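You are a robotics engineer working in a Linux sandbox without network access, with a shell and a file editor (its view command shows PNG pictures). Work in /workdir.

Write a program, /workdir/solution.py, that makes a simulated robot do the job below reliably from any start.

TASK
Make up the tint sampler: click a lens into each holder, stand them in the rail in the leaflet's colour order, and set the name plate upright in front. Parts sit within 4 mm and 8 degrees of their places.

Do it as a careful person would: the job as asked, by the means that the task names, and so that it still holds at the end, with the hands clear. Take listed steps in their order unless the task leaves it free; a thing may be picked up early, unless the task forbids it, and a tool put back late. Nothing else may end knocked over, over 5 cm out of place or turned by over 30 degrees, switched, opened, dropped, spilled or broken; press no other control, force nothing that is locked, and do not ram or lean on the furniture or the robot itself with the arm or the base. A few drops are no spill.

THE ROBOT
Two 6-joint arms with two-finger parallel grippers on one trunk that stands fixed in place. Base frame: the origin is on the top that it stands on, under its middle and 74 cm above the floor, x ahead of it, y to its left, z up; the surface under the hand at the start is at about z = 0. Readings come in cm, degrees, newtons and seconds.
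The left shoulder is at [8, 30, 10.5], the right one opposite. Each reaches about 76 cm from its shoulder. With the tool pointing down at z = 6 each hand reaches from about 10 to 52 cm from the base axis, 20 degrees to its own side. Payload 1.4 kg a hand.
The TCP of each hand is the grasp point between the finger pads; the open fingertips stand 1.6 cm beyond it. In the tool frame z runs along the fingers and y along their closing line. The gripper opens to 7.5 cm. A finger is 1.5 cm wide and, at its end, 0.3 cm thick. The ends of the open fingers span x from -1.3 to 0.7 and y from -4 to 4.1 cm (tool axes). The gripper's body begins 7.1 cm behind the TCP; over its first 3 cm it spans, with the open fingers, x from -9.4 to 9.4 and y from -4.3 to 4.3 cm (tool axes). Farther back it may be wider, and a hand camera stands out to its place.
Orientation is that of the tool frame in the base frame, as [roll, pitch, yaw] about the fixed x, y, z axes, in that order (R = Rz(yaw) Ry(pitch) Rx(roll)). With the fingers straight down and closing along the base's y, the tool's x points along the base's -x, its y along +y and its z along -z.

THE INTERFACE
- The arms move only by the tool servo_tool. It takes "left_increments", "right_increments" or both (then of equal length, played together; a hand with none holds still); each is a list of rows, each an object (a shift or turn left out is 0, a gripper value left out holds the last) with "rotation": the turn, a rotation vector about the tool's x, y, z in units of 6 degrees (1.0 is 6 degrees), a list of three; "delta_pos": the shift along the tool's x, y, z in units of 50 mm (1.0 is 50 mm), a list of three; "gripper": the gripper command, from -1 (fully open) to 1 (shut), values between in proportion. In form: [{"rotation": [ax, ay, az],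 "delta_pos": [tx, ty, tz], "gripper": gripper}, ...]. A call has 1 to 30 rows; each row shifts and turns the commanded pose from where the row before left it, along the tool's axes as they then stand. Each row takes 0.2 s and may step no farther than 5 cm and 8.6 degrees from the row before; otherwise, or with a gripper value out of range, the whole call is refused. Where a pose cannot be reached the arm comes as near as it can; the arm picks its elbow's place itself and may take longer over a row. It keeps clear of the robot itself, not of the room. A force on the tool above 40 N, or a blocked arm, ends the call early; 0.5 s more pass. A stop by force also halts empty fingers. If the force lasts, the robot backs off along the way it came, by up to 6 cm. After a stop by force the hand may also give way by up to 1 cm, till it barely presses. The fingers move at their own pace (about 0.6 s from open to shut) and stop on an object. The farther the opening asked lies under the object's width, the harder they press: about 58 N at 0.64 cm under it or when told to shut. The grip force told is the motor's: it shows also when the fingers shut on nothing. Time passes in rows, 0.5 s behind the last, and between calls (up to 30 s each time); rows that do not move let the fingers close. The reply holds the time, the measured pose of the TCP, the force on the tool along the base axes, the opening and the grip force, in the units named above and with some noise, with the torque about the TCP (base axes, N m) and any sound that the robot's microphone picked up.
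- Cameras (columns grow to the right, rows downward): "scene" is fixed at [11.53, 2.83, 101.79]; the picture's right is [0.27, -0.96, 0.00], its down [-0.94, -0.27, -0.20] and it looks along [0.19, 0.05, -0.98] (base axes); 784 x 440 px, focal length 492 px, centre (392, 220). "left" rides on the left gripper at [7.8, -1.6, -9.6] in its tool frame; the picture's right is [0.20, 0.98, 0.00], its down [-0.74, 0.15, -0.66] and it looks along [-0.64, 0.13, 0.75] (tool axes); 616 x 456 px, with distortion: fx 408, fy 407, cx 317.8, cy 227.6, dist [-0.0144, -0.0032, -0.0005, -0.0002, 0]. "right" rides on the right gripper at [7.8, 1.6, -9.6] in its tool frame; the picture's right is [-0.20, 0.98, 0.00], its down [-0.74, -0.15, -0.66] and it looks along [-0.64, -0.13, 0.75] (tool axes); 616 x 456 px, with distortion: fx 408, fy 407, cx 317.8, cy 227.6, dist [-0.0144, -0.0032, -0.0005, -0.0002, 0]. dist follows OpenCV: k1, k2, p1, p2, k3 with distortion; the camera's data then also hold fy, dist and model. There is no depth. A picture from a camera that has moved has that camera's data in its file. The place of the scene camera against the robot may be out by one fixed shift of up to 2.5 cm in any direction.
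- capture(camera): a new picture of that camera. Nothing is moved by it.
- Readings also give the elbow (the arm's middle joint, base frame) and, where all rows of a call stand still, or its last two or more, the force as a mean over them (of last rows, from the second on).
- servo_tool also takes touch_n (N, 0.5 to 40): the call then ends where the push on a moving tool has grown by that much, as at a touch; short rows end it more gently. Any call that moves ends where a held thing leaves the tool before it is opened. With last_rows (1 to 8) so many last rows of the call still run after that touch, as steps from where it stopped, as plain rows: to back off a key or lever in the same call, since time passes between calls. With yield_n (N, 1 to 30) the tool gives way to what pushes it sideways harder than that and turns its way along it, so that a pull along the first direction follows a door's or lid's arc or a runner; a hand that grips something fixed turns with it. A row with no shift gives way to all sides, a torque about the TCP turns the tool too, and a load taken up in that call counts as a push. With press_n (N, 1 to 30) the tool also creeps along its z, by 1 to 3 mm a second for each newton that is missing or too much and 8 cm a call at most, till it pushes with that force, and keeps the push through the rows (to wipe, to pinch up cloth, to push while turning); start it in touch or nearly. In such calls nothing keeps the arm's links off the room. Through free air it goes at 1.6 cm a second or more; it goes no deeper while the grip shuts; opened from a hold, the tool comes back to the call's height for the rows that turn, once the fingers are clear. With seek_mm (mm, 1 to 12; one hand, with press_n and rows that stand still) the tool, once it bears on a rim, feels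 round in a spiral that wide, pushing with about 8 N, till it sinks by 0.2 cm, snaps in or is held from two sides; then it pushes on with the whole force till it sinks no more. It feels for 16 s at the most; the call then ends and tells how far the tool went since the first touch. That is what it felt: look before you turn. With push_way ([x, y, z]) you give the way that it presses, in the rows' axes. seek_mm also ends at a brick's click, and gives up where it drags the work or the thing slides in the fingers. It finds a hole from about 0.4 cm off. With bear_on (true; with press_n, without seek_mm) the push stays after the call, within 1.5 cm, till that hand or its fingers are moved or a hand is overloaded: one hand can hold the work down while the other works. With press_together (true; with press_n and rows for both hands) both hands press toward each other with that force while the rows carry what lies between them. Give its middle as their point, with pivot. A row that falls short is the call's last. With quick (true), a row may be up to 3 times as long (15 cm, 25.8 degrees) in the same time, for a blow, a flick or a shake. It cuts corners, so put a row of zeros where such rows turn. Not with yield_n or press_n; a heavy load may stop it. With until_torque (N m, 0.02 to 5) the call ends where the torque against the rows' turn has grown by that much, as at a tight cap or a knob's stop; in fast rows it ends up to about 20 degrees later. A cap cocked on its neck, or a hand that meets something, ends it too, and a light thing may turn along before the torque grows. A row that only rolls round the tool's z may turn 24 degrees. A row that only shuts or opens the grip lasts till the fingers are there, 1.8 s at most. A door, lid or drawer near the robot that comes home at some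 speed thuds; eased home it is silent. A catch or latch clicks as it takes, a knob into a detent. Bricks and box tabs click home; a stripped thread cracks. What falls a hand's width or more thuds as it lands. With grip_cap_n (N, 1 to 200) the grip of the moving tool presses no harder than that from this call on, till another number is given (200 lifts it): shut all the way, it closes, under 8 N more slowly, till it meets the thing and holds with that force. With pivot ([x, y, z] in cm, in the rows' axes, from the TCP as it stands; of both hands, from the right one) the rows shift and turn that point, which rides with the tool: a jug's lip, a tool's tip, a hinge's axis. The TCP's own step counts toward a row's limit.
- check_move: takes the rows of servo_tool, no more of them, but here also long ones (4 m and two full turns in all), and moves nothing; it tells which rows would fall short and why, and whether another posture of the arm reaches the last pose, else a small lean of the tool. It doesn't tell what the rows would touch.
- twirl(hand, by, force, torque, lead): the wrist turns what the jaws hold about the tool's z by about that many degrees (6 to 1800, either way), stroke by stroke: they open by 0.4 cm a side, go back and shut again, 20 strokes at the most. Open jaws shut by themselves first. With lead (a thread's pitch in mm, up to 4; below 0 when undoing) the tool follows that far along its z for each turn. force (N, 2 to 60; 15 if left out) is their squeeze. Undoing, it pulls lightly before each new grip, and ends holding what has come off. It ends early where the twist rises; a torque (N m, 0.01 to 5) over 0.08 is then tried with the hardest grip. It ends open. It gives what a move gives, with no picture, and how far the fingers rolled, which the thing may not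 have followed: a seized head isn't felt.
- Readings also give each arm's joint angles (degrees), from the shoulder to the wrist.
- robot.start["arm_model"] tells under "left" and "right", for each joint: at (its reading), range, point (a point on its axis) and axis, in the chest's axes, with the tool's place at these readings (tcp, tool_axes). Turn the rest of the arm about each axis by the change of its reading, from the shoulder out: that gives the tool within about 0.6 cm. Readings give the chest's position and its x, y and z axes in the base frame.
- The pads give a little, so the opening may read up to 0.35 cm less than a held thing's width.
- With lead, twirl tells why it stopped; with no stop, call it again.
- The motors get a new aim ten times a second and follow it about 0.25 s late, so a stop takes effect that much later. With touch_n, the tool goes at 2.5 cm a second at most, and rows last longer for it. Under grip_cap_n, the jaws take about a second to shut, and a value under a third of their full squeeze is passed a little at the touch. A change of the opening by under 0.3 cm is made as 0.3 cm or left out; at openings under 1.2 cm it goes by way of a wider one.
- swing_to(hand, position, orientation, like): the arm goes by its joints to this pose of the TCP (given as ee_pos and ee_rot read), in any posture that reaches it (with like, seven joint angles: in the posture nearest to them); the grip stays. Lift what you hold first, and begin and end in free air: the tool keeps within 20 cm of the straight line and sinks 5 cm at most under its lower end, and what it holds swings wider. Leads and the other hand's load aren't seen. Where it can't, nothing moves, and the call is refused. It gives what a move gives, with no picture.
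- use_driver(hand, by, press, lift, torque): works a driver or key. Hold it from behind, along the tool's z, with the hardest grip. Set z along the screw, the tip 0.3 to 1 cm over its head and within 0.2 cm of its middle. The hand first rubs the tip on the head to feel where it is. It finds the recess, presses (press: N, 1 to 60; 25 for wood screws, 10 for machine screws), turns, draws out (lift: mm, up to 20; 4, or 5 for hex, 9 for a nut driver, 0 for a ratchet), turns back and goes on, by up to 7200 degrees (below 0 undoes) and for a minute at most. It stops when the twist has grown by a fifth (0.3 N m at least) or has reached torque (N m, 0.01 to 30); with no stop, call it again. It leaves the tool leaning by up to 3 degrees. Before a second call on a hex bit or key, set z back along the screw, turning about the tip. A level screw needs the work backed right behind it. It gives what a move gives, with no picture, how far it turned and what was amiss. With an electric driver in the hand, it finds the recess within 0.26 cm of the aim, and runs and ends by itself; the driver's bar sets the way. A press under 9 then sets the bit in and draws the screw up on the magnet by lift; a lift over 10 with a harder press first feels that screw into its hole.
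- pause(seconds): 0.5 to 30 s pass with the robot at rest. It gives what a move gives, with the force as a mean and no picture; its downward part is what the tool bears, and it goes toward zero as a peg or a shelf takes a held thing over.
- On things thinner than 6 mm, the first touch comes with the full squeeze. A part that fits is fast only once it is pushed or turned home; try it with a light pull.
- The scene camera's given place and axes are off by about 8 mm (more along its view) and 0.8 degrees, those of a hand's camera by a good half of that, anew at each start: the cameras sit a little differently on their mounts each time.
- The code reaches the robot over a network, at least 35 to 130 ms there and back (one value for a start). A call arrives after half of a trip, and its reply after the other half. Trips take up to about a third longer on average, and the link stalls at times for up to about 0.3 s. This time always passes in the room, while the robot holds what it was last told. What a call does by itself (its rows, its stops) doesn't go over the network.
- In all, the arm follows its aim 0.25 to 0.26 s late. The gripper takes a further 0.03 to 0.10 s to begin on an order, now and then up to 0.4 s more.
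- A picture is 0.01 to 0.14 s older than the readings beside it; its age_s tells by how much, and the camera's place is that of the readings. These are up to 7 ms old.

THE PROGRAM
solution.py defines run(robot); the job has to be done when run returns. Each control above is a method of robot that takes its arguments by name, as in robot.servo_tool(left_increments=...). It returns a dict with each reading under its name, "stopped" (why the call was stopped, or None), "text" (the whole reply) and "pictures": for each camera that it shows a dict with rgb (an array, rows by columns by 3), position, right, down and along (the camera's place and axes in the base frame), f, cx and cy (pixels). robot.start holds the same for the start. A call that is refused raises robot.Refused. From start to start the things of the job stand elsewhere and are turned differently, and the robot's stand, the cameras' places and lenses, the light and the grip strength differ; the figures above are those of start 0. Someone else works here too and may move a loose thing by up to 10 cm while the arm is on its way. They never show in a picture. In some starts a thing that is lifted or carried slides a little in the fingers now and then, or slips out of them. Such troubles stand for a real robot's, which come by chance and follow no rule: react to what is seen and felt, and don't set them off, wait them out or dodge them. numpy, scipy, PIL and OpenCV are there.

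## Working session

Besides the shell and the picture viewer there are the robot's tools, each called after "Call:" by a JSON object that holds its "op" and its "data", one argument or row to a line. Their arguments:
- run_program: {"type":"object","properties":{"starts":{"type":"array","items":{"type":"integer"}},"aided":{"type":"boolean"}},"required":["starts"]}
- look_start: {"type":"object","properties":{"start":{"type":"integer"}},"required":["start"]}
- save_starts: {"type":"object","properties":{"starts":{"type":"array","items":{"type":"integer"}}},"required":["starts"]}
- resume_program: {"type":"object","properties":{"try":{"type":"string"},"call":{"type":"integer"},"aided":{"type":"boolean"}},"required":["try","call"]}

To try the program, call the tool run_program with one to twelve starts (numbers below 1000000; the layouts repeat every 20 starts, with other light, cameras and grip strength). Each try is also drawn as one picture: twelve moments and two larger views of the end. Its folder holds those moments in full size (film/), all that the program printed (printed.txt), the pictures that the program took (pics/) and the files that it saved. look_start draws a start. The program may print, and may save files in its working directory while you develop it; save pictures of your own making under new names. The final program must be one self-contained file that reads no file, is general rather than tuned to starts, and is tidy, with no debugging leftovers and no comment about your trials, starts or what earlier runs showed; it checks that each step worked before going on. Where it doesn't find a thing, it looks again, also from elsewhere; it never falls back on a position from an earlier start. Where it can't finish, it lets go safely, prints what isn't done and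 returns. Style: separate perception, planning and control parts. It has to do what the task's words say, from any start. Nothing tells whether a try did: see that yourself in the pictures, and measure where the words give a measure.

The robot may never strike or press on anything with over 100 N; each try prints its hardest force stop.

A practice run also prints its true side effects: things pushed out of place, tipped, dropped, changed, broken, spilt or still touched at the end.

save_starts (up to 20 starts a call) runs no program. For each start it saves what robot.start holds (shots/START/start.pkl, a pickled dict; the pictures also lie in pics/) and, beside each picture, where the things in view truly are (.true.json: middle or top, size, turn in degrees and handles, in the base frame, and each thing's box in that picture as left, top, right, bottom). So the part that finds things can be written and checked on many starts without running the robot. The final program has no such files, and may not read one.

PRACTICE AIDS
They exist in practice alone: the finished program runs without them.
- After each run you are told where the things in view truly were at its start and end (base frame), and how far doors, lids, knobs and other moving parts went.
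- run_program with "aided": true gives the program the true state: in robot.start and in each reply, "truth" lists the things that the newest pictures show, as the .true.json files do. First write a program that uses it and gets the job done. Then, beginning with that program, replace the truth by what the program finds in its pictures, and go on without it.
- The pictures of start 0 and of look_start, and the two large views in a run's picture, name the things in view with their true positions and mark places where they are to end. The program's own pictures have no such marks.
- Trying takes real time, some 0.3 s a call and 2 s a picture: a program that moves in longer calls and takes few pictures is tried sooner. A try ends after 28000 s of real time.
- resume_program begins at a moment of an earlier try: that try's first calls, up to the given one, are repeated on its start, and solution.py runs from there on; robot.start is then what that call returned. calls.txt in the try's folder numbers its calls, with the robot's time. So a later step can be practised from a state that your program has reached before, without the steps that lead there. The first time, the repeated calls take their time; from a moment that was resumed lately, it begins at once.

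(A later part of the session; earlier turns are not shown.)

```bash
cd /workdir/dev; ls; wc -l p*.py; cat mk.sh; cat p1_geom.py p2_shapes.py
```

```text
a1.py
a2.py
a4.py
a5.py
ba1.py
cam0.py
core.py
d1.pkl
d1.py
d1q.pkl
d1s.pkl
d2.py
d3.py
dbg.py
e1.py
e2.py
e3.py
e4.py
e5.py
e6.py
e7.py
f1.py
f2.py
f3.py
fingers.pkl
k1.py
k2.py
k3.py
k4.py
k5.py
k6.py
lib0.py
m1.png
m2.png
mk.sh
mont.py
ov.py
ov0.png
ov12.png
ov18.png
ov6.png
p1_geom.py
p2_shapes.py
p35_model.py
p3_view.py
p4_find.py
p6_plan.py
p7_control.py
r11.pkl
rp.py
rp2.py
spy.py
t1.py
t2.py
t3.py
t4.py
v0.py
v1.py
v2.py
x0.py
z.png
zoom.py
   87 p1_geom.py
  337 p2_shapes.py
  156 p35_model.py
  238 p3_view.py
  279 p4_find.py
  126 p6_plan.py
  204 p7_control.py
 1427 total
#!/bin/bash
# builds core.py from the parts; with arguments also ../solution.py = core + those files
cd /workdir/dev; cat p1_geom.py p2_shapes.py p3_view.py p35_model.py p4_find.py $(ls p5_*.py 2>/dev/null) p6_plan.py p7_control.py $(ls p8_*.py 2>/dev/null) > core.py
if [ -n "$1" ]; then cat core.py "$@" > ../solution.py; fi
"""Make up the tint sampler: lenses into holders, holders into the rail, name plate in front.

Lengths are in cm and angles in degrees unless a name says otherwise.  A pose is a 4x4 matrix.
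The file has four parts: shapes of the things, perception, planning and control, and the job itself.
"""
import itertools

import cv2
import numpy as np
from scipy import ndimage
from scipy.optimize import least_squares
from scipy.spatial import ConvexHull
from scipy.spatial.transform import Rotation


# ======================================================================================
# Geometry
# ======================================================================================

X, Y, Z = np.eye(3)


def pose(rotation=None, place=(0.0, 0.0, 0.0)):
    result = np.eye(4)
    if rotation is not None:
        result[:3, :3] = rotation
    result[:3, 3] = place
    return result


def turn(vector):
    """Rotation matrix of a rotation vector in degrees."""
    return cv2.Rodrigues(np.radians(np.asarray(vector, float)))[0]


def turn_of(rotation):
    return np.degrees(Rotation.from_matrix(rotation).as_rotvec())


def inverse(frame):
    return pose(frame[:3, :3].T, -frame[:3, :3].T @ frame[:3, 3])


def carry(frame, points):
    return np.asarray(points, float) @ frame[:3, :3].T + frame[:3, 3]


def shifted(frame, shift):
    return pose(frame[:3, :3], frame[:3, 3] + shift)


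def nudged(frame, step):
    """The frame shifted by step[:3] and turned about its origin by step[3:], both in its own axes."""
    return frame @ pose(turn(step[3:]), step[:3])


def step_between(first, second):
    """The step that nudges the first frame into the second."""
    between = inverse(first) @ second
    return np.r_[between[:3, 3], turn_of(between[:3, :3])]


def flat_pose(x, y, z, yaw=0.0):
    return pose(turn(Z * yaw), (x, y, z))


def yaw_of(frame):
    return float(np.degrees(np.arctan2(frame[1, 0], frame[0, 0])))


def wrapped(angle, period=360.0):
    return (angle + period / 2) % period - period / 2


def unit(vectors):
    vectors = np.asarray(vectors, float)
    return vectors / np.maximum(np.linalg.norm(vectors, axis=-1, keepdims=True), 1e-9)


def sample_line(start, end, spacing, margin=0.0):
    """Evenly spread points on a line and the line's direction at each."""
    start, end = np.asarray(start, float), np.asarray(end, float)
    length = np.linalg.norm(end - start)
    count = max(1, int(round((length - 2 * margin) / spacing)))
    along = margin + (np.arange(count) + 0.5) / count * (length - 2 * margin)
    way = (end - start) / length
    return start + along[:, None] * way, np.tile(way, (count, 1))


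# ======================================================================================
# Shapes of the things
# ======================================================================================

BOARD_HALF = (14.5, 40.0)
BOARD_FACE_HALF = (14.32, 39.83)
BOARD_TOP = 0.9
PEDESTAL_TOP = 2.1
PEDESTAL_RADIUS = 1.3

LENS_RADIUS = 2.09
LENS_THICKNESS = 0.4
LENS_RIM = 0.29

RING_RADIUS = 2.64
RING_HOLE = 1.87
RING_MOUTH = 2.28
RING_LEDGE = 0.476
HOLDER_THICKNESS = 0.8
HANDLE_HALF_WIDTH = 0.696
HANDLE_END = 7.98
HANDLE_FOOT = 0.02
HANDLE_TOP = 0.745
TAPER = (0.205, 0.126, 0.06)
RING_BEVEL = 0.092
FOOT_BEVEL = 0.052

PLATE_HALF_LENGTH = 6.0
PLATE_HALF_THICKNESS = 0.15
PLATE_HEIGHT = 3.4
STRIPE = (3.05, 3.37)
STRIPE_HALF_LENGTH = 5.956
REST_HALF = (6.59, 0.8)
REST_HEIGHT = 0.99

# The stand.  All places are given in its frame, which lies on the table under its middle,
# x away from the robot and y along the rail.
SLOTS = 7
STAND_BEHIND_BOARD_MIDDLE = 7.5
BASE_HALF = (4.95, 20.97)
BASE_TOP = 2.5
BASE_BEVEL = 0.08
BASE_FOOT = 0.05
RAIL_HALF_LENGTH = 20.31
RAIL_FRONT = -1.9
SLOT_PITCH = 5.8
SLOT_HALF_WIDTH = 0.735
SLOT_CHAMFER = 0.38
SLOT_FLOOR = 2.08
FRONT_WALL_END = 3.28
BACK_WALL_END = 5.08
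BACK_WALL_FACE = 2.79
BACK_WALL_REAR = 1.97
FRONT_WALL_FACE = 3.63
FRONT_WALL_OUTSIDE = 4.24
PLATE_SLOT_X = -4.0
PLATE_BOX_HALF = (0.71, 6.71)
PLATE_MOUTH_HALF = (0.35, 6.22)
PLATE_BOX_TOP = 3.49

# The slots lean back by 45 degrees: SLOT_UP runs up a slot, SLOT_OUT out of its back wall.
SLOT_UP = unit([1.0, 0.0, 1.0])
SLOT_OUT = unit([-1.0, 0.0, 1.0])

# A finger's outline in the tool frame, y counted outward from half the opening.
FINGER_OUTLINE = np.array([[-4.21, 0.10, -3.0], [-0.65, -0.04, 1.24], [0.59, -0.02, 1.46],
                           [0.73, 0.21, 1.40], [0.81, 0.65, -1.42], [0.87, 1.46, -3.5]])
FINGER_ROOT = np.array([[0.9, 2.75, -6.2], [0.9, 2.85, -9.0], [0.9, 0.2, -9.0], [-6.0, 0.2, -5.0]])


class Solid:
    """A convex body that hides what lies behind it."""

    def __init__(self, corners):
        self.corners = np.asarray(corners, float)
        self.planes = np.unique(ConvexHull(corners).equations.round(6), axis=0)

    def distance(self, points):
        """How far the nearest of the points keeps off, at the least; negative inside."""
        return (points @ self.planes[:, :3].T + self.planes[:, 3]).max(1).min()

    def hides(self, eye, points, grown=-0.03):
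        at_eye = self.planes[:, :3] @ eye + self.planes[:, 3] - grown
        at_point = points @ self.planes[:, :3].T + self.planes[:, 3] - grown
        with np.errstate(divide='ignore', invalid='ignore'):
            crossing = at_eye / (at_eye - at_point)
        enters = np.where((at_eye > 0) & (at_point < 0), crossing, 0.0).max(1)
        leaves = np.where((at_eye < 0) & (at_point > 0), crossing, 1.0).min(1)
        return (enters < leaves) & ~((at_eye > 0) & (at_point > 0)).any(1)


class Outlined(Solid):
    """A convex body that also knows its edges."""

    def __init__(self, corners, spacing):
        super().__init__(corners)
        corners, lines = self.corners, []
        touching = np.abs(corners @ self.planes[:, :3].T + self.planes[:, 3]) < 1e-4
        for first, second in itertools.combinations(range(len(corners)), 2):
            faces = self.planes[touching[first] & touching[second]]
            if len(faces) == 2:
                points, ways = sample_line(corners[first], corners[second], spacing, 0.04)
                left_first = np.cross(faces[0, :3], faces[1, :3]) @ ways[0] > 0
                lines.append((points, ways, np.tile(faces if left_first else faces[::-1], (len(points), 1, 1))))
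        self.points, self.ways, self.faces = joined(lines)

    def outline(self, eye):
        """The edges against the background, with the body on their left."""
        left, right = (self.faces @ np.r_[eye, 1] > 0).T
        return self.points[left != right], (self.ways * np.where(left, 1, -1)[:, None])[left != right]

    def creases(self, eye):
        """The edges between two faces that are both well in view."""
        facing = (self.faces[..., :3] * unit(eye - self.points)[:, None]).sum(2).min(1) > 0.05
        return self.points[facing], self.ways[facing]


def box_corners(xs, ys, zs):
    return np.array(list(itertools.product(xs, ys, zs)), float)


def circle(radius, count):
    angle = (np.arange(count) + 0.5) * 2 * np.pi / count
    radial = np.c_[np.cos(angle), np.sin(angle), np.zeros(count)]
    return radius * radial, np.cross(Z, radial)


def polygon(corners, spacing, margin=0.0, closed=True):
    corners = [np.asarray(corner, float) for corner in corners]
    ends = zip(corners, corners[1:] + corners[:1]) if closed else zip(corners, corners[1:])
    return joined([sample_line(start, end, spacing, margin) for start, end in ends])


def rectangle(half, z, spacing, margin=0.0, x=0.0):
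    signs = ((1, -1), (1, 1), (-1, 1), (-1, -1))
    return polygon([(x + i * half[0], j * half[1], z) for i, j in signs], spacing, margin)


def joined(parts):
    return tuple(np.concatenate(column) for column in zip(*parts))


def with_contrast(lines, contrast):
    """Contrast 1: darker on the left of the line's direction, seen from above; 0: not known."""
    return lines[0], lines[1], np.full(len(lines[0]), float(contrast))


def wall_silhouette(lines, low, high, eye):
    """The outline of an upright wall: its foot where it faces the eye, else its top."""
    points, ways = lines
    facing = ((eye - points) * np.cross(ways, Z)).sum(1) > 0
    near, far = (low, high) if eye[2] > (low + high) / 2 else (high, low)
    return points + np.where(facing, near, far)[:, None] * Z, ways


def disc(radius, low, high):
    points = circle(radius, 16)[0]
    return Solid(np.r_[points + Z * low, points + Z * high])


def beside_line(xs, inner, outer, z):
    """Pairs of points to both sides of a stretch of the x axis."""
    return np.array([[(x, side * inner, z), (x, side * outer, z)] for x in xs for side in (1, -1)])


def around_circle(inner, outer, z):
    radial = circle(1.0, 16)[0]
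    return np.stack([inner * radial, outer * radial], 1) + Z * z


# A loose thing's shape has solids, edges, and probes: pairs of points, the first on a dark or tinted
# part of it and the second on the pale board beside it.  Its yaws are those to try when searching.

class LensShape:
    """Origin in the middle of the lens."""

    probes = around_circle(1.7, 2.6, 0.0)
    yaws = (0,)

    def __init__(self):
        self.rim = circle(LENS_RADIUS, 56)
        self.solids = [disc(LENS_RADIUS, -LENS_THICKNESS / 2, LENS_THICKNESS / 2)]

    def edges(self, eye):
        return with_contrast(wall_silhouette(self.rim, -LENS_RIM / 2, LENS_RIM / 2, eye), 1)


class HolderShape:
    """Origin under the middle of the ring, recess up, the handle along -x."""

    probes = np.r_[around_circle(2.3, 3.5, 0.4), beside_line(np.linspace(-7.4, -3.8, 6), 0.0, 1.5, 0.4)]
    yaws = range(0, 360, 6)

    def __init__(self, filled):
        self.filled = filled
        points, ways = circle(RING_RADIUS, 64)
        free = (points[:, 0] > 0) | (np.abs(points[:, 1]) > HANDLE_HALF_WIDTH + 0.15)
        self.outer = points[free], ways[free]
        points, ways = circle(RING_HOLE, 40)
        self.hole = points, -ways
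        across, through = np.array([-1, 1]) * HANDLE_HALF_WIDTH, np.array([HANDLE_FOOT, HANDLE_TOP])
        tapered = np.array([1, -1])
        self.handle = Outlined(np.r_[box_corners((-RING_RADIUS, TAPER[0] - HANDLE_END), across, through),
                                     box_corners([-HANDLE_END], across + tapered * TAPER[1],
                                                 through + tapered * TAPER[2])], 0.2)
        self.solids = [self.handle, disc(RING_RADIUS, 0.0, HOLDER_THICKNESS)]

    def edges(self, eye):
        points, ways = wall_silhouette(self.outer, FOOT_BEVEL, HOLDER_THICKNESS - RING_BEVEL, eye)
        seen = ~self.handle.hides(eye, points)
        parts = [(points[seen], ways[seen])]
        points, ways = self.handle.outline(eye)
        seen = (points[:, 0] < -RING_RADIUS - 0.3) & ~self.solids[1].hides(eye, points, 0.1)
        parts.append((points[seen], ways[seen]))
        if not self.filled:
            points, ways = wall_silhouette(self.hole, 0.0, RING_LEDGE, eye)
            seen = np.ones(len(points), bool)
            for height, radius in ((HOLDER_THICKNESS, RING_MOUTH - 0.1), (RING_LEDGE, RING_HOLE + 0.01)):
                share = (height - points[:, 2]) / (eye[2] - points[:, 2])
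                seen &= np.linalg.norm((points + share[:, None] * (eye - points))[:, :2], axis=1) < radius
            parts.append((points[seen], ways[seen]))
        return with_contrast(joined(parts), 1)


class PlateShape:
    """Origin under the middle of the plate, x along it.  Both faces bear lettering and a dark stripe."""

    probes = beside_line(np.linspace(-5.5, 5.5, 12), 0.3, 2.6, 1.7)
    yaws = range(-90, 90, 4)

    def __init__(self):
        length, thickness = np.array([-1, 1]) * PLATE_HALF_LENGTH, np.array([-1, 1]) * PLATE_HALF_THICKNESS
        self.solids = [Outlined(box_corners(length, thickness, (0, PLATE_HEIGHT)), 0.15)]

    def edges(self, eye):
        parts = [with_contrast(self.solids[0].outline(eye), 0)]
        points, ways = self.solids[0].creases(eye)
        at_ends = np.abs(ways[:, 0]) < 0.5
        parts.append(with_contrast((points[at_ends], ways[at_ends]), 0))
        side = np.sign(eye[1])
        if abs(eye[1]) > 0.08 * np.linalg.norm(eye):
            corners = [(side * x, side * PLATE_HALF_THICKNESS, z) for x, z in (
                (STRIPE_HALF_LENGTH, STRIPE[0]), (-STRIPE_HALF_LENGTH, STRIPE[0]),
                (-STRIPE_HALF_LENGTH, STRIPE[1]), (STRIPE_HALF_LENGTH, STRIPE[1]))]
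            parts.append(with_contrast(polygon(corners, 0.3), 1))
        return joined(parts)


class PropShape:
    """Something fixed that is only in the way: a lens's pedestal, or the block that the plate comes in."""

    def __init__(self, solid):
        self.solids = [solid]


def in_rail(up, out, y):
    return up * SLOT_UP + out * SLOT_OUT + y * Y


def slot_y(index):
    """Slots are counted from the left, as the robot faces the stand."""
    return ((SLOTS - 1) / 2 - index) * SLOT_PITCH


class StandShape:
    """The stand with the board that it is fixed to."""

    def __init__(self):
        end = RAIL_HALF_LENGTH
        shoulder = np.array([RAIL_FRONT, 0, FRONT_WALL_OUTSIDE / SLOT_OUT[2] + RAIL_FRONT])
        front = [np.array([RAIL_FRONT, 0, BASE_TOP]), shoulder, in_rail(FRONT_WALL_END, FRONT_WALL_OUTSIDE, 0),
                 in_rail(FRONT_WALL_END, FRONT_WALL_FACE + 0.2, 0)]
        back = [in_rail(BACK_WALL_END, BACK_WALL_FACE, 0), in_rail(BACK_WALL_END, BACK_WALL_REAR, 0)]
        back.append(np.array([back[1][0], 0, BASE_TOP]))
        feet = [np.array([x, 0, BASE_TOP]) for x in (front[3][0], -1.3)]
        self.solids = [Solid(box_corners((-BASE_HALF[0], BASE_HALF[0]), (-BASE_HALF[1], BASE_HALF[1]),
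                                         (BOARD_TOP, BASE_TOP))),
                       Solid(box_corners(PLATE_SLOT_X + np.array([-1, 1]) * PLATE_BOX_HALF[0],
                                         (-PLATE_BOX_HALF[1], PLATE_BOX_HALF[1]), (BASE_TOP, PLATE_BOX_TOP))),
                       Solid([p + s * end * Y for p in front + feet[:1] for s in (-1, 1)]),
                       Solid([p + s * end * Y for p in back + feet[1:] for s in (-1, 1)])]
        lines = [sample_line(p - end * Y, p + end * Y, 0.8, 0.3) for p in front[:3] + back[:2]]
        for side in (-1, 1):
            lines.append(polygon([p + side * end * Y for p in front[:3]], 0.3, 0.15, closed=False))
            lines.append(polygon([p + side * end * Y for p in back], 0.3, 0.15, closed=False))
        borders = [end] + [slot_y(i) + s * SLOT_HALF_WIDTH for i in range(SLOTS) for s in (1, -1)] + [-end]
        for left, right in zip(borders[::2], borders[1::2]):
            side = [(SLOT_FLOOR, left), (BACK_WALL_END - SLOT_CHAMFER, left), (BACK_WALL_END, left - SLOT_CHAMFER),
                    (BACK_WALL_END, right + SLOT_CHAMFER), (BACK_WALL_END - SLOT_CHAMFER, right), (SLOT_FLOOR, right)]
            self.solids.append(Solid([in_rail(up, out, y) for up, y in side
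                                      for out in (BACK_WALL_FACE, FRONT_WALL_FACE)]))
            face = [in_rail(up, FRONT_WALL_FACE, y) for up, y in side]
            lines += [polygon(face[:3], 0.25, 0.08, closed=False), sample_line(face[2], face[3], 0.7, 0.2),
                      polygon(face[3:], 0.25, 0.08, closed=False)]
        lines += [rectangle(PLATE_BOX_HALF, PLATE_BOX_TOP, 0.4, 0.15, PLATE_SLOT_X),
                  rectangle(PLATE_MOUTH_HALF, PLATE_BOX_TOP, 0.4, 0.1, PLATE_SLOT_X)]
        points, ways = rectangle(BOARD_FACE_HALF, BOARD_TOP, 1.0, 0.5, -STAND_BEHIND_BOARD_MIDDLE)
        self.fixed_lines = joined([with_contrast(joined(lines), 0), with_contrast((points, -ways), 1)])
        self.base = rectangle(BASE_HALF, 0.0, 0.6, 0.3)

    def edges(self, eye):
        base = with_contrast(wall_silhouette(self.base, BOARD_TOP + BASE_FOOT, BASE_TOP - BASE_BEVEL, eye), 1)
        points, ways, contrast = joined([self.fixed_lines, base])
        seen = ~np.any([solid.hides(eye, points, -0.12 if i == 0 else -0.03) for i, solid in enumerate(self.solids)], axis=0)
        return points[seen], ways[seen], contrast[seen]


class FingersShape:
    """Both fingers at one opening, in the tool frame."""

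    def __init__(self, gap):
        self.gap = gap
        self.solids = []

    def corners(self, side, outline=FINGER_OUTLINE):
        return (outline + Y * self.gap / 2) * [1, side, 1]

    def edges(self, eye):
        parts = []
        for side in (1, -1):
            corners = self.corners(side)
            inner_face_seen = self.gap > 1.0 and side * eye[1] < self.gap / 2 - 0.7
            for i in range(0 if inner_face_seen else 2, len(corners) - 1):
                points, ways = sample_line(corners[i], corners[i + 1], 0.12 if i == 2 else 0.25, 0.06)
                parts.append((points, -side * ways))
        return with_contrast(joined(parts), 1)


def hand_points(gap):
    """Points on the fingers and on the underside of the gripper's body, in the tool frame."""
    outer_edge = [(-0.65, 0.25, 1.24), (-4.2, 1.3, -3.0)]
    finger = np.r_[polygon(np.r_[FINGER_ROOT[3:], FINGER_OUTLINE, FINGER_ROOT[:1]], 0.6, closed=False)[0],
                   polygon(outer_edge, 0.6, closed=False)[0], FINGER_OUTLINE[1:4], outer_edge[:1]] + Y * gap / 2
    body = box_corners(np.linspace(-9.4, 9.4, 11), np.linspace(-4.3, 4.3, 5), [-7.1])
    return np.r_[finger, finger * [1, -1, 1], body]
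```

```bash
cd /workdir/dev; cat p3_view.py p35_model.py
```

```text
# ======================================================================================
# Perception: fitting shapes to pictures
# ======================================================================================

EDGE_NOISE_PX = 1.0
EDGE_SPACING_PX = 4.0
LEAST_EDGE_STRENGTH = 3.0


def stated_camera_pose(picture):
    axes = np.array([picture['right'], picture['down'], picture['along']]).T
    return pose(Rotation.from_matrix(axes).as_matrix(), picture['position'])


class View:
    """One picture of a hand camera."""

    def __init__(self, picture):
        self.rgb = np.asarray(picture['rgb'])
        self.height, self.width = self.rgb.shape[:2]
        self.focal = np.array([picture['f'], picture.get('fy', picture['f'])], float)
        self.centre = np.array([picture['cx'], picture['cy']], float)
        self.distortion = np.array(picture.get('dist', np.zeros(5)), float)
        self.smooth = cv2.GaussianBlur(self.rgb.astype(np.float32), (0, 0), 0.6)
        self.paleness = np.log(self.smooth.min(2) + 15.0)
        self.blocked = np.zeros((self.height, self.width), np.uint8)

    def project(self, points):
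        """Pixels of points given in the camera's frame; far outside the picture for points beside it."""
        depth = points[..., 2]
        x, y = (points[..., i] / np.maximum(depth, 1e-3) for i in (0, 1))
        square = np.minimum(x * x + y * y, 2.0)
        k1, k2, p1, p2, k3 = self.distortion
        scale = 1 + square * (k1 + square * (k2 + square * k3))
        xc, yc = np.clip(x, -1.5, 1.5), np.clip(y, -1.5, 1.5)
        bent = np.stack([x * scale + 2 * p1 * xc * yc + p2 * (square + 2 * xc * xc),
                         y * scale + 2 * p2 * xc * yc + p1 * (square + 2 * yc * yc)], -1)
        return np.where(depth[..., None] > 0.5, np.clip(bent, -20, 20), -20.0) * self.focal + self.centre

    def shows(self, pixels, margin=3):
        column, row = np.round(pixels[..., 0]).astype(int), np.round(pixels[..., 1]).astype(int)
        inside = (column >= margin) & (row >= margin) & (column < self.width - margin) & (row < self.height - margin)
        return inside & (self.blocked[np.where(inside, row, 0), np.where(inside, column, 0)] == 0)

    def block(self, points, margin=4):
        """Hide the convex hull of points in the camera's frame."""
        hull = cv2.convexHull(np.round(self.project(points)).astype(np.int32))
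        cv2.fillConvexPoly(self.blocked, hull, 1)
        cv2.polylines(self.blocked, [hull], True, 1, 2 * margin)

    @staticmethod
    def sample(image, pixels):
        grid = np.asarray(pixels, np.float32).reshape(len(pixels), -1, 2)
        values = cv2.remap(image, grid[..., 0], grid[..., 1], cv2.INTER_LINEAR, borderMode=cv2.BORDER_REPLICATE)
        return values.reshape(np.shape(pixels)[:-1] + image.shape[2:])

    def pixels_and_normals(self, points, ways):
        pixels = self.project(points)
        along = unit(self.project(points + 0.01 * ways) - pixels)
        return pixels, np.c_[-along[:, 1], along[:, 0]]

    def find_edges(self, pixels, normals, contrast, reach):
        """How far along each normal the likeliest edge lies, and its strength."""
        steps = np.arange(-reach - 1, reach + 1.01, 0.5)
        line = pixels[:, None] + steps[None, :, None] * normals[:, None]
        sideways = np.c_[normals[:, 1], -normals[:, 0]][:, None]
        profile = np.mean([self.sample(self.smooth, line + side * sideways) for side in (-1.2, 0, 1.2)], axis=0)
        slope = np.sqrt(((profile[:, 2:] - profile[:, :-2]) ** 2).mean(2))
        palest = profile.min(2)
        slope[(palest[:, 2:] - palest[:, :-2]) * contrast[:, None] < 0] = 0
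        middle = slope[:, 1:-1]
        is_peak = (middle >= slope[:, 2:]) & (middle >= slope[:, :-2])
        nearness = np.exp(-0.5 * (steps[2:-2] / (0.7 * reach)) ** 2)
        merit = is_peak * np.minimum(middle, 16 + 0.2 * middle) * nearness
        best, each = merit.argmax(1), np.arange(len(pixels))
        before, peak, after = slope[each, best], slope[each, best + 1], slope[each, best + 2]
        offset = steps[best + 2] + 0.25 * (before - after) / np.minimum(before - 2 * peak + after, -1e-6)
        found = merit.max(1) > 0
        return np.where(found, offset, 0.0), np.where(found, peak, 0.0)


class Body:
    """A shape at a pose.  Its slack tells how far it may be off along and about its own axes."""

    def __init__(self, shape, frame, slack=(0, 0, 0, 0, 0, 0)):
        self.shape = shape
        self.frame = frame
        self.slack = np.array(slack, float)
        self.seen = 0
        self.support = 0.0


def visible_edges(view, camera, body, bodies):
    """The edge points of a body, in its own frame, that the camera should see."""
    to_body = inverse(body.frame) @ camera
    points, ways, contrast = body.shape.edges(to_body[:3, 3])
    pixels = view.project(carry(inverse(to_body), points))
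    travelled = np.cumsum(np.minimum(np.linalg.norm(np.diff(pixels, axis=0, prepend=-99), axis=1), EDGE_SPACING_PX))
    seen = view.shows(pixels) & (np.diff(travelled // EDGE_SPACING_PX, prepend=-1) > 0)
    points, ways, contrast = points[seen], ways[seen], contrast[seen]
    seen = np.ones(len(points), bool)
    for other in bodies:
        if other is not body and len(points):
            to_other = inverse(other.frame)
            eye, there = carry(to_other, camera[:3, 3]), carry(to_other @ body.frame, points)
            for solid in other.shape.solids:
                seen &= ~solid.hides(eye, there, 0.08)
    return points[seen], ways[seen], contrast[seen]


def outline_merits(view, points, ways, contrast, moved, blur):
    """How well an outline, given in the camera's frame, lies on the picture in each of its moved places."""
    paleness = cv2.GaussianBlur(view.paleness, (0, 0), 0.7 * blur)
    across = 1.2 * blur * view.pixels_and_normals(points, ways)[1]
    pixels = view.project(moved)
    rise = view.sample(paleness, pixels + across) - view.sample(paleness, pixels - across)
    return (np.clip(np.where(contrast != 0, rise, np.abs(rise) / 2), -0.2, 0.45) * view.shows(pixels)).sum(1)


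def coarse_shift(view, camera, bodies, reach, hiders=(), rolls=(0.0,)):
    """The turn of the camera, up to reach pixels, that lays the bodies' outlines best on the picture."""
    lines = []
    for body in bodies:
        points, ways, contrast = visible_edges(view, camera, body, list(bodies) + list(hiders))
        to_camera = inverse(camera) @ body.frame
        known = contrast != 0
        lines.append((carry(to_camera, points[known]), ways[known] @ to_camera[:3, :3].T, contrast[known]))
    points, ways, contrast = joined(lines)
    if len(points) < 8:
        return np.zeros(6)
    step = max(1.5, reach / 14)
    grid = np.arange(-reach, reach + 0.1, step) / view.focal[0]
    turns = np.array(list(itertools.product(grid, grid, np.radians(rolls))))
    moved = np.einsum('pi,kij->kpj', points, Rotation.from_rotvec(turns).as_matrix())
    merit = outline_merits(view, points, ways, contrast, moved, step)
    merit *= 1 - 0.15 * (turns[:, :2] ** 2).sum(1) / grid[-1] ** 2
    return np.r_[0, 0, 0, np.degrees(turns[merit.argmax()])]


def coarse_nudge(view, camera, body, reach, hiders=()):
    """The nudge of a body, up to reach along and about its axes, that lays its outline best on the picture."""
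    points, ways, contrast = visible_edges(view, camera, body, hiders)
    if len(points) < 8:
        return np.zeros(6)
    steps = np.array(list(itertools.product(*[np.linspace(-r, r, 13 if r else 1) for r in reach])))
    to_camera = inverse(camera) @ body.frame
    rotations = Rotation.from_rotvec(steps[:, 3:], degrees=True).as_matrix()
    moved = carry(to_camera, np.einsum('kij,pj->kpi', rotations, points) + steps[:, None, :3])
    merit = outline_merits(view, carry(to_camera, points), ways @ to_camera[:3, :3].T, contrast, moved, 2.0)
    return steps[merit.argmax()]


def fit_bodies(view, camera, certainty, bodies, reaches=(8, 5, 3, 2), hiders=(), start=None):
    """Move the camera and the bodies that have slack until the bodies' edges lie on the picture's.

    certainty is the information matrix of the camera's pose, or None for a camera that is known.
    Returns the camera's pose and the information that the picture gave about it.
    """
    loose = [np.flatnonzero(body.slack) for body in bodies]
    columns = np.cumsum([6] + [len(axes) for axes in loose])
    prior = np.diag(np.concatenate([np.zeros(6)] + [b.slack[axes] ** -2.0 for b, axes in zip(bodies, loose)]))
    prior[:6, :6] = 1e9 * np.eye(6) if certainty is None else certainty
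    expected_camera, expected = camera, [body.frame for body in bodies]
    camera = camera if start is None else start
    gained = np.zeros_like(prior)
    for reach in reaches:
        matches = [match_edges(view, camera, body, list(bodies) + list(hiders), reach) for body in bodies]
        for _ in range(4):
            gained, pull = np.zeros_like(prior), np.zeros(len(prior))
            for i, (body, (points, targets, normals)) in enumerate(zip(bodies, matches)):
                misfit, by_camera, by_body = edge_misfit(view, camera, body, points, targets, normals)
                weight = 1 / (1 + (misfit / (0.3 * reach)) ** 2) ** 2 / EDGE_NOISE_PX ** 2
                where = np.r_[0:6, columns[i]:columns[i + 1]]
                slope = np.c_[by_camera, by_body[:, loose[i]]]
                gained[np.ix_(where, where)] += slope.T @ (weight[:, None] * slope)
                pull[where] += slope.T @ (weight * misfit)
                body.support = np.sum(np.abs(misfit) < 1.0) / max(body.seen, 1)
            drift = np.concatenate([step_between(expected_camera, camera)] + [
                step_between(frame, body.frame)[axes] for frame, body, axes in zip(expected, bodies, loose)])
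            change = -np.linalg.solve(gained + prior, pull + prior @ drift)
            camera = nudged(camera, change[:6])
            for i, body in enumerate(bodies):
                step = np.zeros(6)
                step[loose[i]] = change[columns[i]:columns[i + 1]]
                body.frame = nudged(body.frame, step)
    rest = (gained + prior)[6:, 6:]
    return camera, gained[:6, :6] - gained[:6, 6:] @ np.linalg.solve(rest, gained[6:, :6])


def match_edges(view, camera, body, bodies, reach):
    points, ways, contrast = visible_edges(view, camera, body, bodies)
    body.seen = len(points)
    if not len(points):
        return points, np.zeros((0, 2)), np.zeros((0, 2))
    to_camera = inverse(camera) @ body.frame
    pixels, normals = view.pixels_and_normals(carry(to_camera, points), ways @ to_camera[:3, :3].T)
    offset, strength = view.find_edges(pixels, normals, contrast, reach)
    targets = pixels + offset[:, None] * normals
    found = (strength > LEAST_EDGE_STRENGTH) & view.shows(targets)
    return points[found], targets[found], normals[found]


def edge_misfit(view, camera, body, points, targets, normals):
    """Distances in pixels from the edges found, and their slopes by a nudge of the camera and of the body."""
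    to_camera = inverse(camera) @ body.frame
    seen = carry(to_camera, points)
    misfit = ((view.project(seen) - targets) * normals).sum(1)
    scaled = normals * view.focal / seen[:, 2:]
    slope = np.c_[scaled, -(scaled * seen[:, :2]).sum(1) / seen[:, 2]]
    own_slope = slope @ to_camera[:3, :3]
    by_camera = -np.c_[slope, np.radians(np.cross(seen, slope))]
    return misfit, by_camera, np.c_[own_slope, np.radians(np.cross(points, own_slope))]


def block_fingers(view, mount, gap):
    fingers, to_camera = FingersShape(gap), inverse(mount)
    for side in (1, -1):
        view.block(carry(to_camera, fingers.corners(side)[:5]))
        upper = np.r_[FINGER_OUTLINE[[0, 4, 5]], [[0.6, 0.0, -1.42]], FINGER_ROOT]
        view.block(carry(to_camera, fingers.corners(side, upper)))
    view.block(carry(to_camera, box_corners((-3.0, 1.5), (-4.3, 4.3), (-8.0, -7.0))))


def fit_mount(pictures, mount):
    """The camera's true pose on the tool, from pictures of the fingers at known openings."""
    certainty = np.diag(np.array([0.4, 0.4, 0.7, 0.4, 0.4, 0.4]) ** -2.0)
    for i, (picture, gap) in enumerate(pictures):
        view, fingers = View(picture), Body(FingersShape(gap), np.eye(4))
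        start = None
        if i == 0:
            tilt = np.radians(coarse_shift(view, mount, [fingers], 45)[3:])
            start = nudged(mount, np.r_[np.cross(tilt, carry(inverse(mount), np.zeros(3))), 0, 0, 0])
        reaches = (14, 10, 7, 4, 2) if i == 0 else (5, 3, 2)
        mount, gained = fit_bodies(view, mount, certainty, [fingers], reaches, start=start)
        certainty = certainty + gained
    return mount


# ======================================================================================
# Perception: where the arms truly are
# ======================================================================================

class Chain:
    """An arm's kinematics as its motors read them."""

    def __init__(self, start, side):
        model = start['arm_model'][side]
        chest = pose(np.array(start['chest axes']).T, start['chest position'])
        self.moving = [i for i, (low, high) in enumerate(model['range']) if high > low]
        self.home = np.array(model['at'])[self.moving]
        self.limits = np.array(model['range'])[self.moving]
        self.points = carry(chest, np.array(model['point'])[self.moving])
        self.axes = unit(np.array(model['axis'])[self.moving] @ chest[:3, :3].T)
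        self.tool = chest @ pose(Rotation.from_matrix(np.array(model['tool_axes']).T).as_matrix(), model['tcp'])
        self.shoulder = self.points[0] * [1, 1, 0]

    def forward(self, joints):
        """The tool's pose, and each joint's axis and a point on it."""
        link, axes, points = np.eye(4), [], []
        for point, axis, angle in zip(self.points, self.axes, joints - self.home):
            axes.append(link[:3, :3] @ axis)
            points.append(carry(link, point))
            rotation = turn(axis * angle)
            link = link @ pose(rotation, point - rotation @ point)
        return link @ self.tool, np.array(axes), np.array(points)

    def tool_and_slopes(self, joints):
        """The tool's pose, and its nudge for a degree of each joint."""
        tool, axes, points = self.forward(joints)
        return tool, nudges_by_turns(tool, axes, points)

    def weight_torques(self, joints):
        """Roughly what the arm's own weight asks of each joint, in N m."""
        tool, axes, points = self.forward(joints)
        masses = ((2, (points[1] + points[2]) / 2, 1.2), (3, (points[2] + points[3]) / 2, 1.0),
                  (4, points[4], 0.5), (6, carry(tool, (1.0, 0.0, -9.0)), 0.9))
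        torques = np.zeros(6)
        for bearers, place, kg in masses:
            lever = place - points[:bearers]
            torques[:bearers] += 0.0981 * kg * (axes[:bearers, 1] * lever[:, 0] - axes[:bearers, 0] * lever[:, 1])
        return torques

    def margin(self, joints):
        return float(np.minimum(joints - self.limits[:, 0], self.limits[:, 1] - joints).min())


def nudges_by_turns(frame, axes, points):
    """The nudge of a frame (one column each) for a turn of one degree about each axis."""
    shifts = np.radians(np.cross(axes, frame[:3, 3] - points))
    return np.r_[(shifts @ frame[:3, :3]).T, (axes @ frame[:3, :3]).T]


def passed_on(offset):
    """The matrix that turns a frame's nudge into that of a frame fixed to it at this offset."""
    slides = np.r_[offset[:3, :3].T, np.zeros((3, 3))]
    return np.c_[slides, nudges_by_turns(offset, np.eye(3), np.zeros((3, 3)))]


def solve_joints(tool_and_slopes, target, joints):
    """Joint angles that put the tool at the target, or None."""
    weights = np.array([1, 1, 1, 0.35, 0.35, 0.35])
    for _ in range(30):
        tool, slopes = tool_and_slopes(joints)
        error = step_between(tool, target) * weights
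        if np.abs(error).max() < 0.002:
            return joints
        slopes = slopes * weights[:, None]
        change = np.linalg.solve(slopes.T @ slopes + 1e-4 * np.eye(6), slopes.T @ error)
        joints = joints + change * min(1.0, 25 / np.abs(change).max())
    return None


class TrueArm:
    """A Kalman estimate, fed by the hand's camera, of how the arm differs from its readings."""

    OFFSET, SAG, BACKLASH, LOCAL, BASE, TOOL = (slice(i, i + 6) for i in range(0, 36, 6))
    LOCAL_SPREAD = np.array([0.06, 0.06, 0.06, 0.12, 0.12, 0.1])
    LOCAL_RANGE = 40.0
    PLAY = 0.17
    PICTURE_NOISE = np.array([0.015, 0.015, 0.02, 0.05, 0.05, 0.05])

    def __init__(self, chain, mount):
        self.chain = chain
        self.mount = mount
        self.joints = chain.home
        self.foot = pose(place=chain.shoulder)
        self.play = np.zeros(6)
        self.state = np.zeros(36)
        self.state[self.SAG] = (0.0, 0.1, 0.05, 0.5, 0.5, 0.0)
        self.state[self.BACKLASH] = (-0.16, -0.03, -0.01, -0.05, -0.08, -0.05)
        spread = np.r_[[1.5, 1.5, 2.0, 2.5, 2.5, 2.0], [0.01, 0.15, 0.2, 0.6, 0.6, 0.3], [0.04] * 6,
                       self.LOCAL_SPREAD, [1.2, 1.2, 1.0, 0.7, 1.0, 1.0], [0.15, 0.15, 0.15, 0.4, 0.4, 0.4]]
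        self.covariance = np.diag(spread ** 2)
        self.correct(chain.tool @ mount, np.diag(np.array([1.0, 1.0, 0.8, 5.0, 5.0, 5.0]) ** -2.0))

    def refer_to(self, frame):
        """From now on give all poses in this frame, whose place is known only roughly."""
        self.foot = inverse(frame) @ self.foot
        self.covariance[self.BASE, self.BASE] += np.diag([2.0, 2.0, 0.0, 0.0, 0.0, 3.0]) ** 2

    def follow(self, joints):
        """Take note that the motors have turned to these angles."""
        moved = joints - self.joints
        self.play = np.clip(self.play + moved / self.PLAY, -1, 1)
        self.joints = joints
        keep = np.ones(len(self.state))
        keep[self.LOCAL] = np.exp(-np.linalg.norm(moved) / self.LOCAL_RANGE)
        self.state *= keep
        self.covariance *= np.outer(keep, keep)
        self.covariance[self.LOCAL, self.LOCAL] += np.diag((1 - keep[self.LOCAL] ** 2) * self.LOCAL_SPREAD ** 2)

    def motor_angles(self, joints):
        """The motors' angles for these joint angles, once the gears' play is taken up."""
        way = np.clip((joints - self.joints) / 0.02 + self.play, -1, 1)
        return joints - self.state[self.BACKLASH] * (way - self.play)

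    def tool_and_slopes(self, joints):
        state = self.state
        true_joints = (joints + state[self.OFFSET] + state[self.LOCAL] + state[self.BACKLASH] * self.play
                       + state[self.SAG] * self.chain.weight_torques(joints))
        tool, slopes = self.chain.tool_and_slopes(true_joints)
        on_foot = shifted(tool, -self.chain.shoulder)
        return nudged(nudged(self.foot, state[self.BASE]) @ on_foot, state[self.TOOL]), slopes

    def tool(self):
        return self.tool_and_slopes(self.joints)[0]

    def camera(self):
        return self.tool() @ self.mount

    def camera_slopes(self):
        tool, by_joints = self.tool_and_slopes(self.joints)
        by_base = passed_on(inverse(self.foot) @ tool)
        return passed_on(self.mount) @ np.c_[by_joints, by_joints * self.chain.weight_torques(self.joints),
                                             by_joints * self.play, by_joints, by_base, np.eye(6)]

    def camera_covariance(self):
        slopes = self.camera_slopes()
        return slopes @ self.covariance @ slopes.T + np.diag(self.PICTURE_NOISE ** 2)

    def correct(self, camera, information):
        """Learn from a measured pose of the camera."""
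        noise = np.linalg.inv(information + 1e-4 * np.eye(6)) + np.diag(self.PICTURE_NOISE ** 2)
        surprise = step_between(self.camera(), camera)
        self.covariance *= np.clip(surprise @ np.linalg.solve(self.camera_covariance() + noise, surprise) / 30, 1, 4)
        before = self.state.copy()
        for _ in range(3):
            slopes = self.camera_slopes()
            gain = self.covariance @ slopes.T @ np.linalg.inv(slopes @ self.covariance @ slopes.T + noise)
            self.state = before + gain @ (step_between(self.camera(), camera) + slopes @ (self.state - before))
        rest = np.eye(len(before)) - gain @ slopes
        self.covariance = rest @ self.covariance @ rest.T + gain @ noise @ gain.T
```

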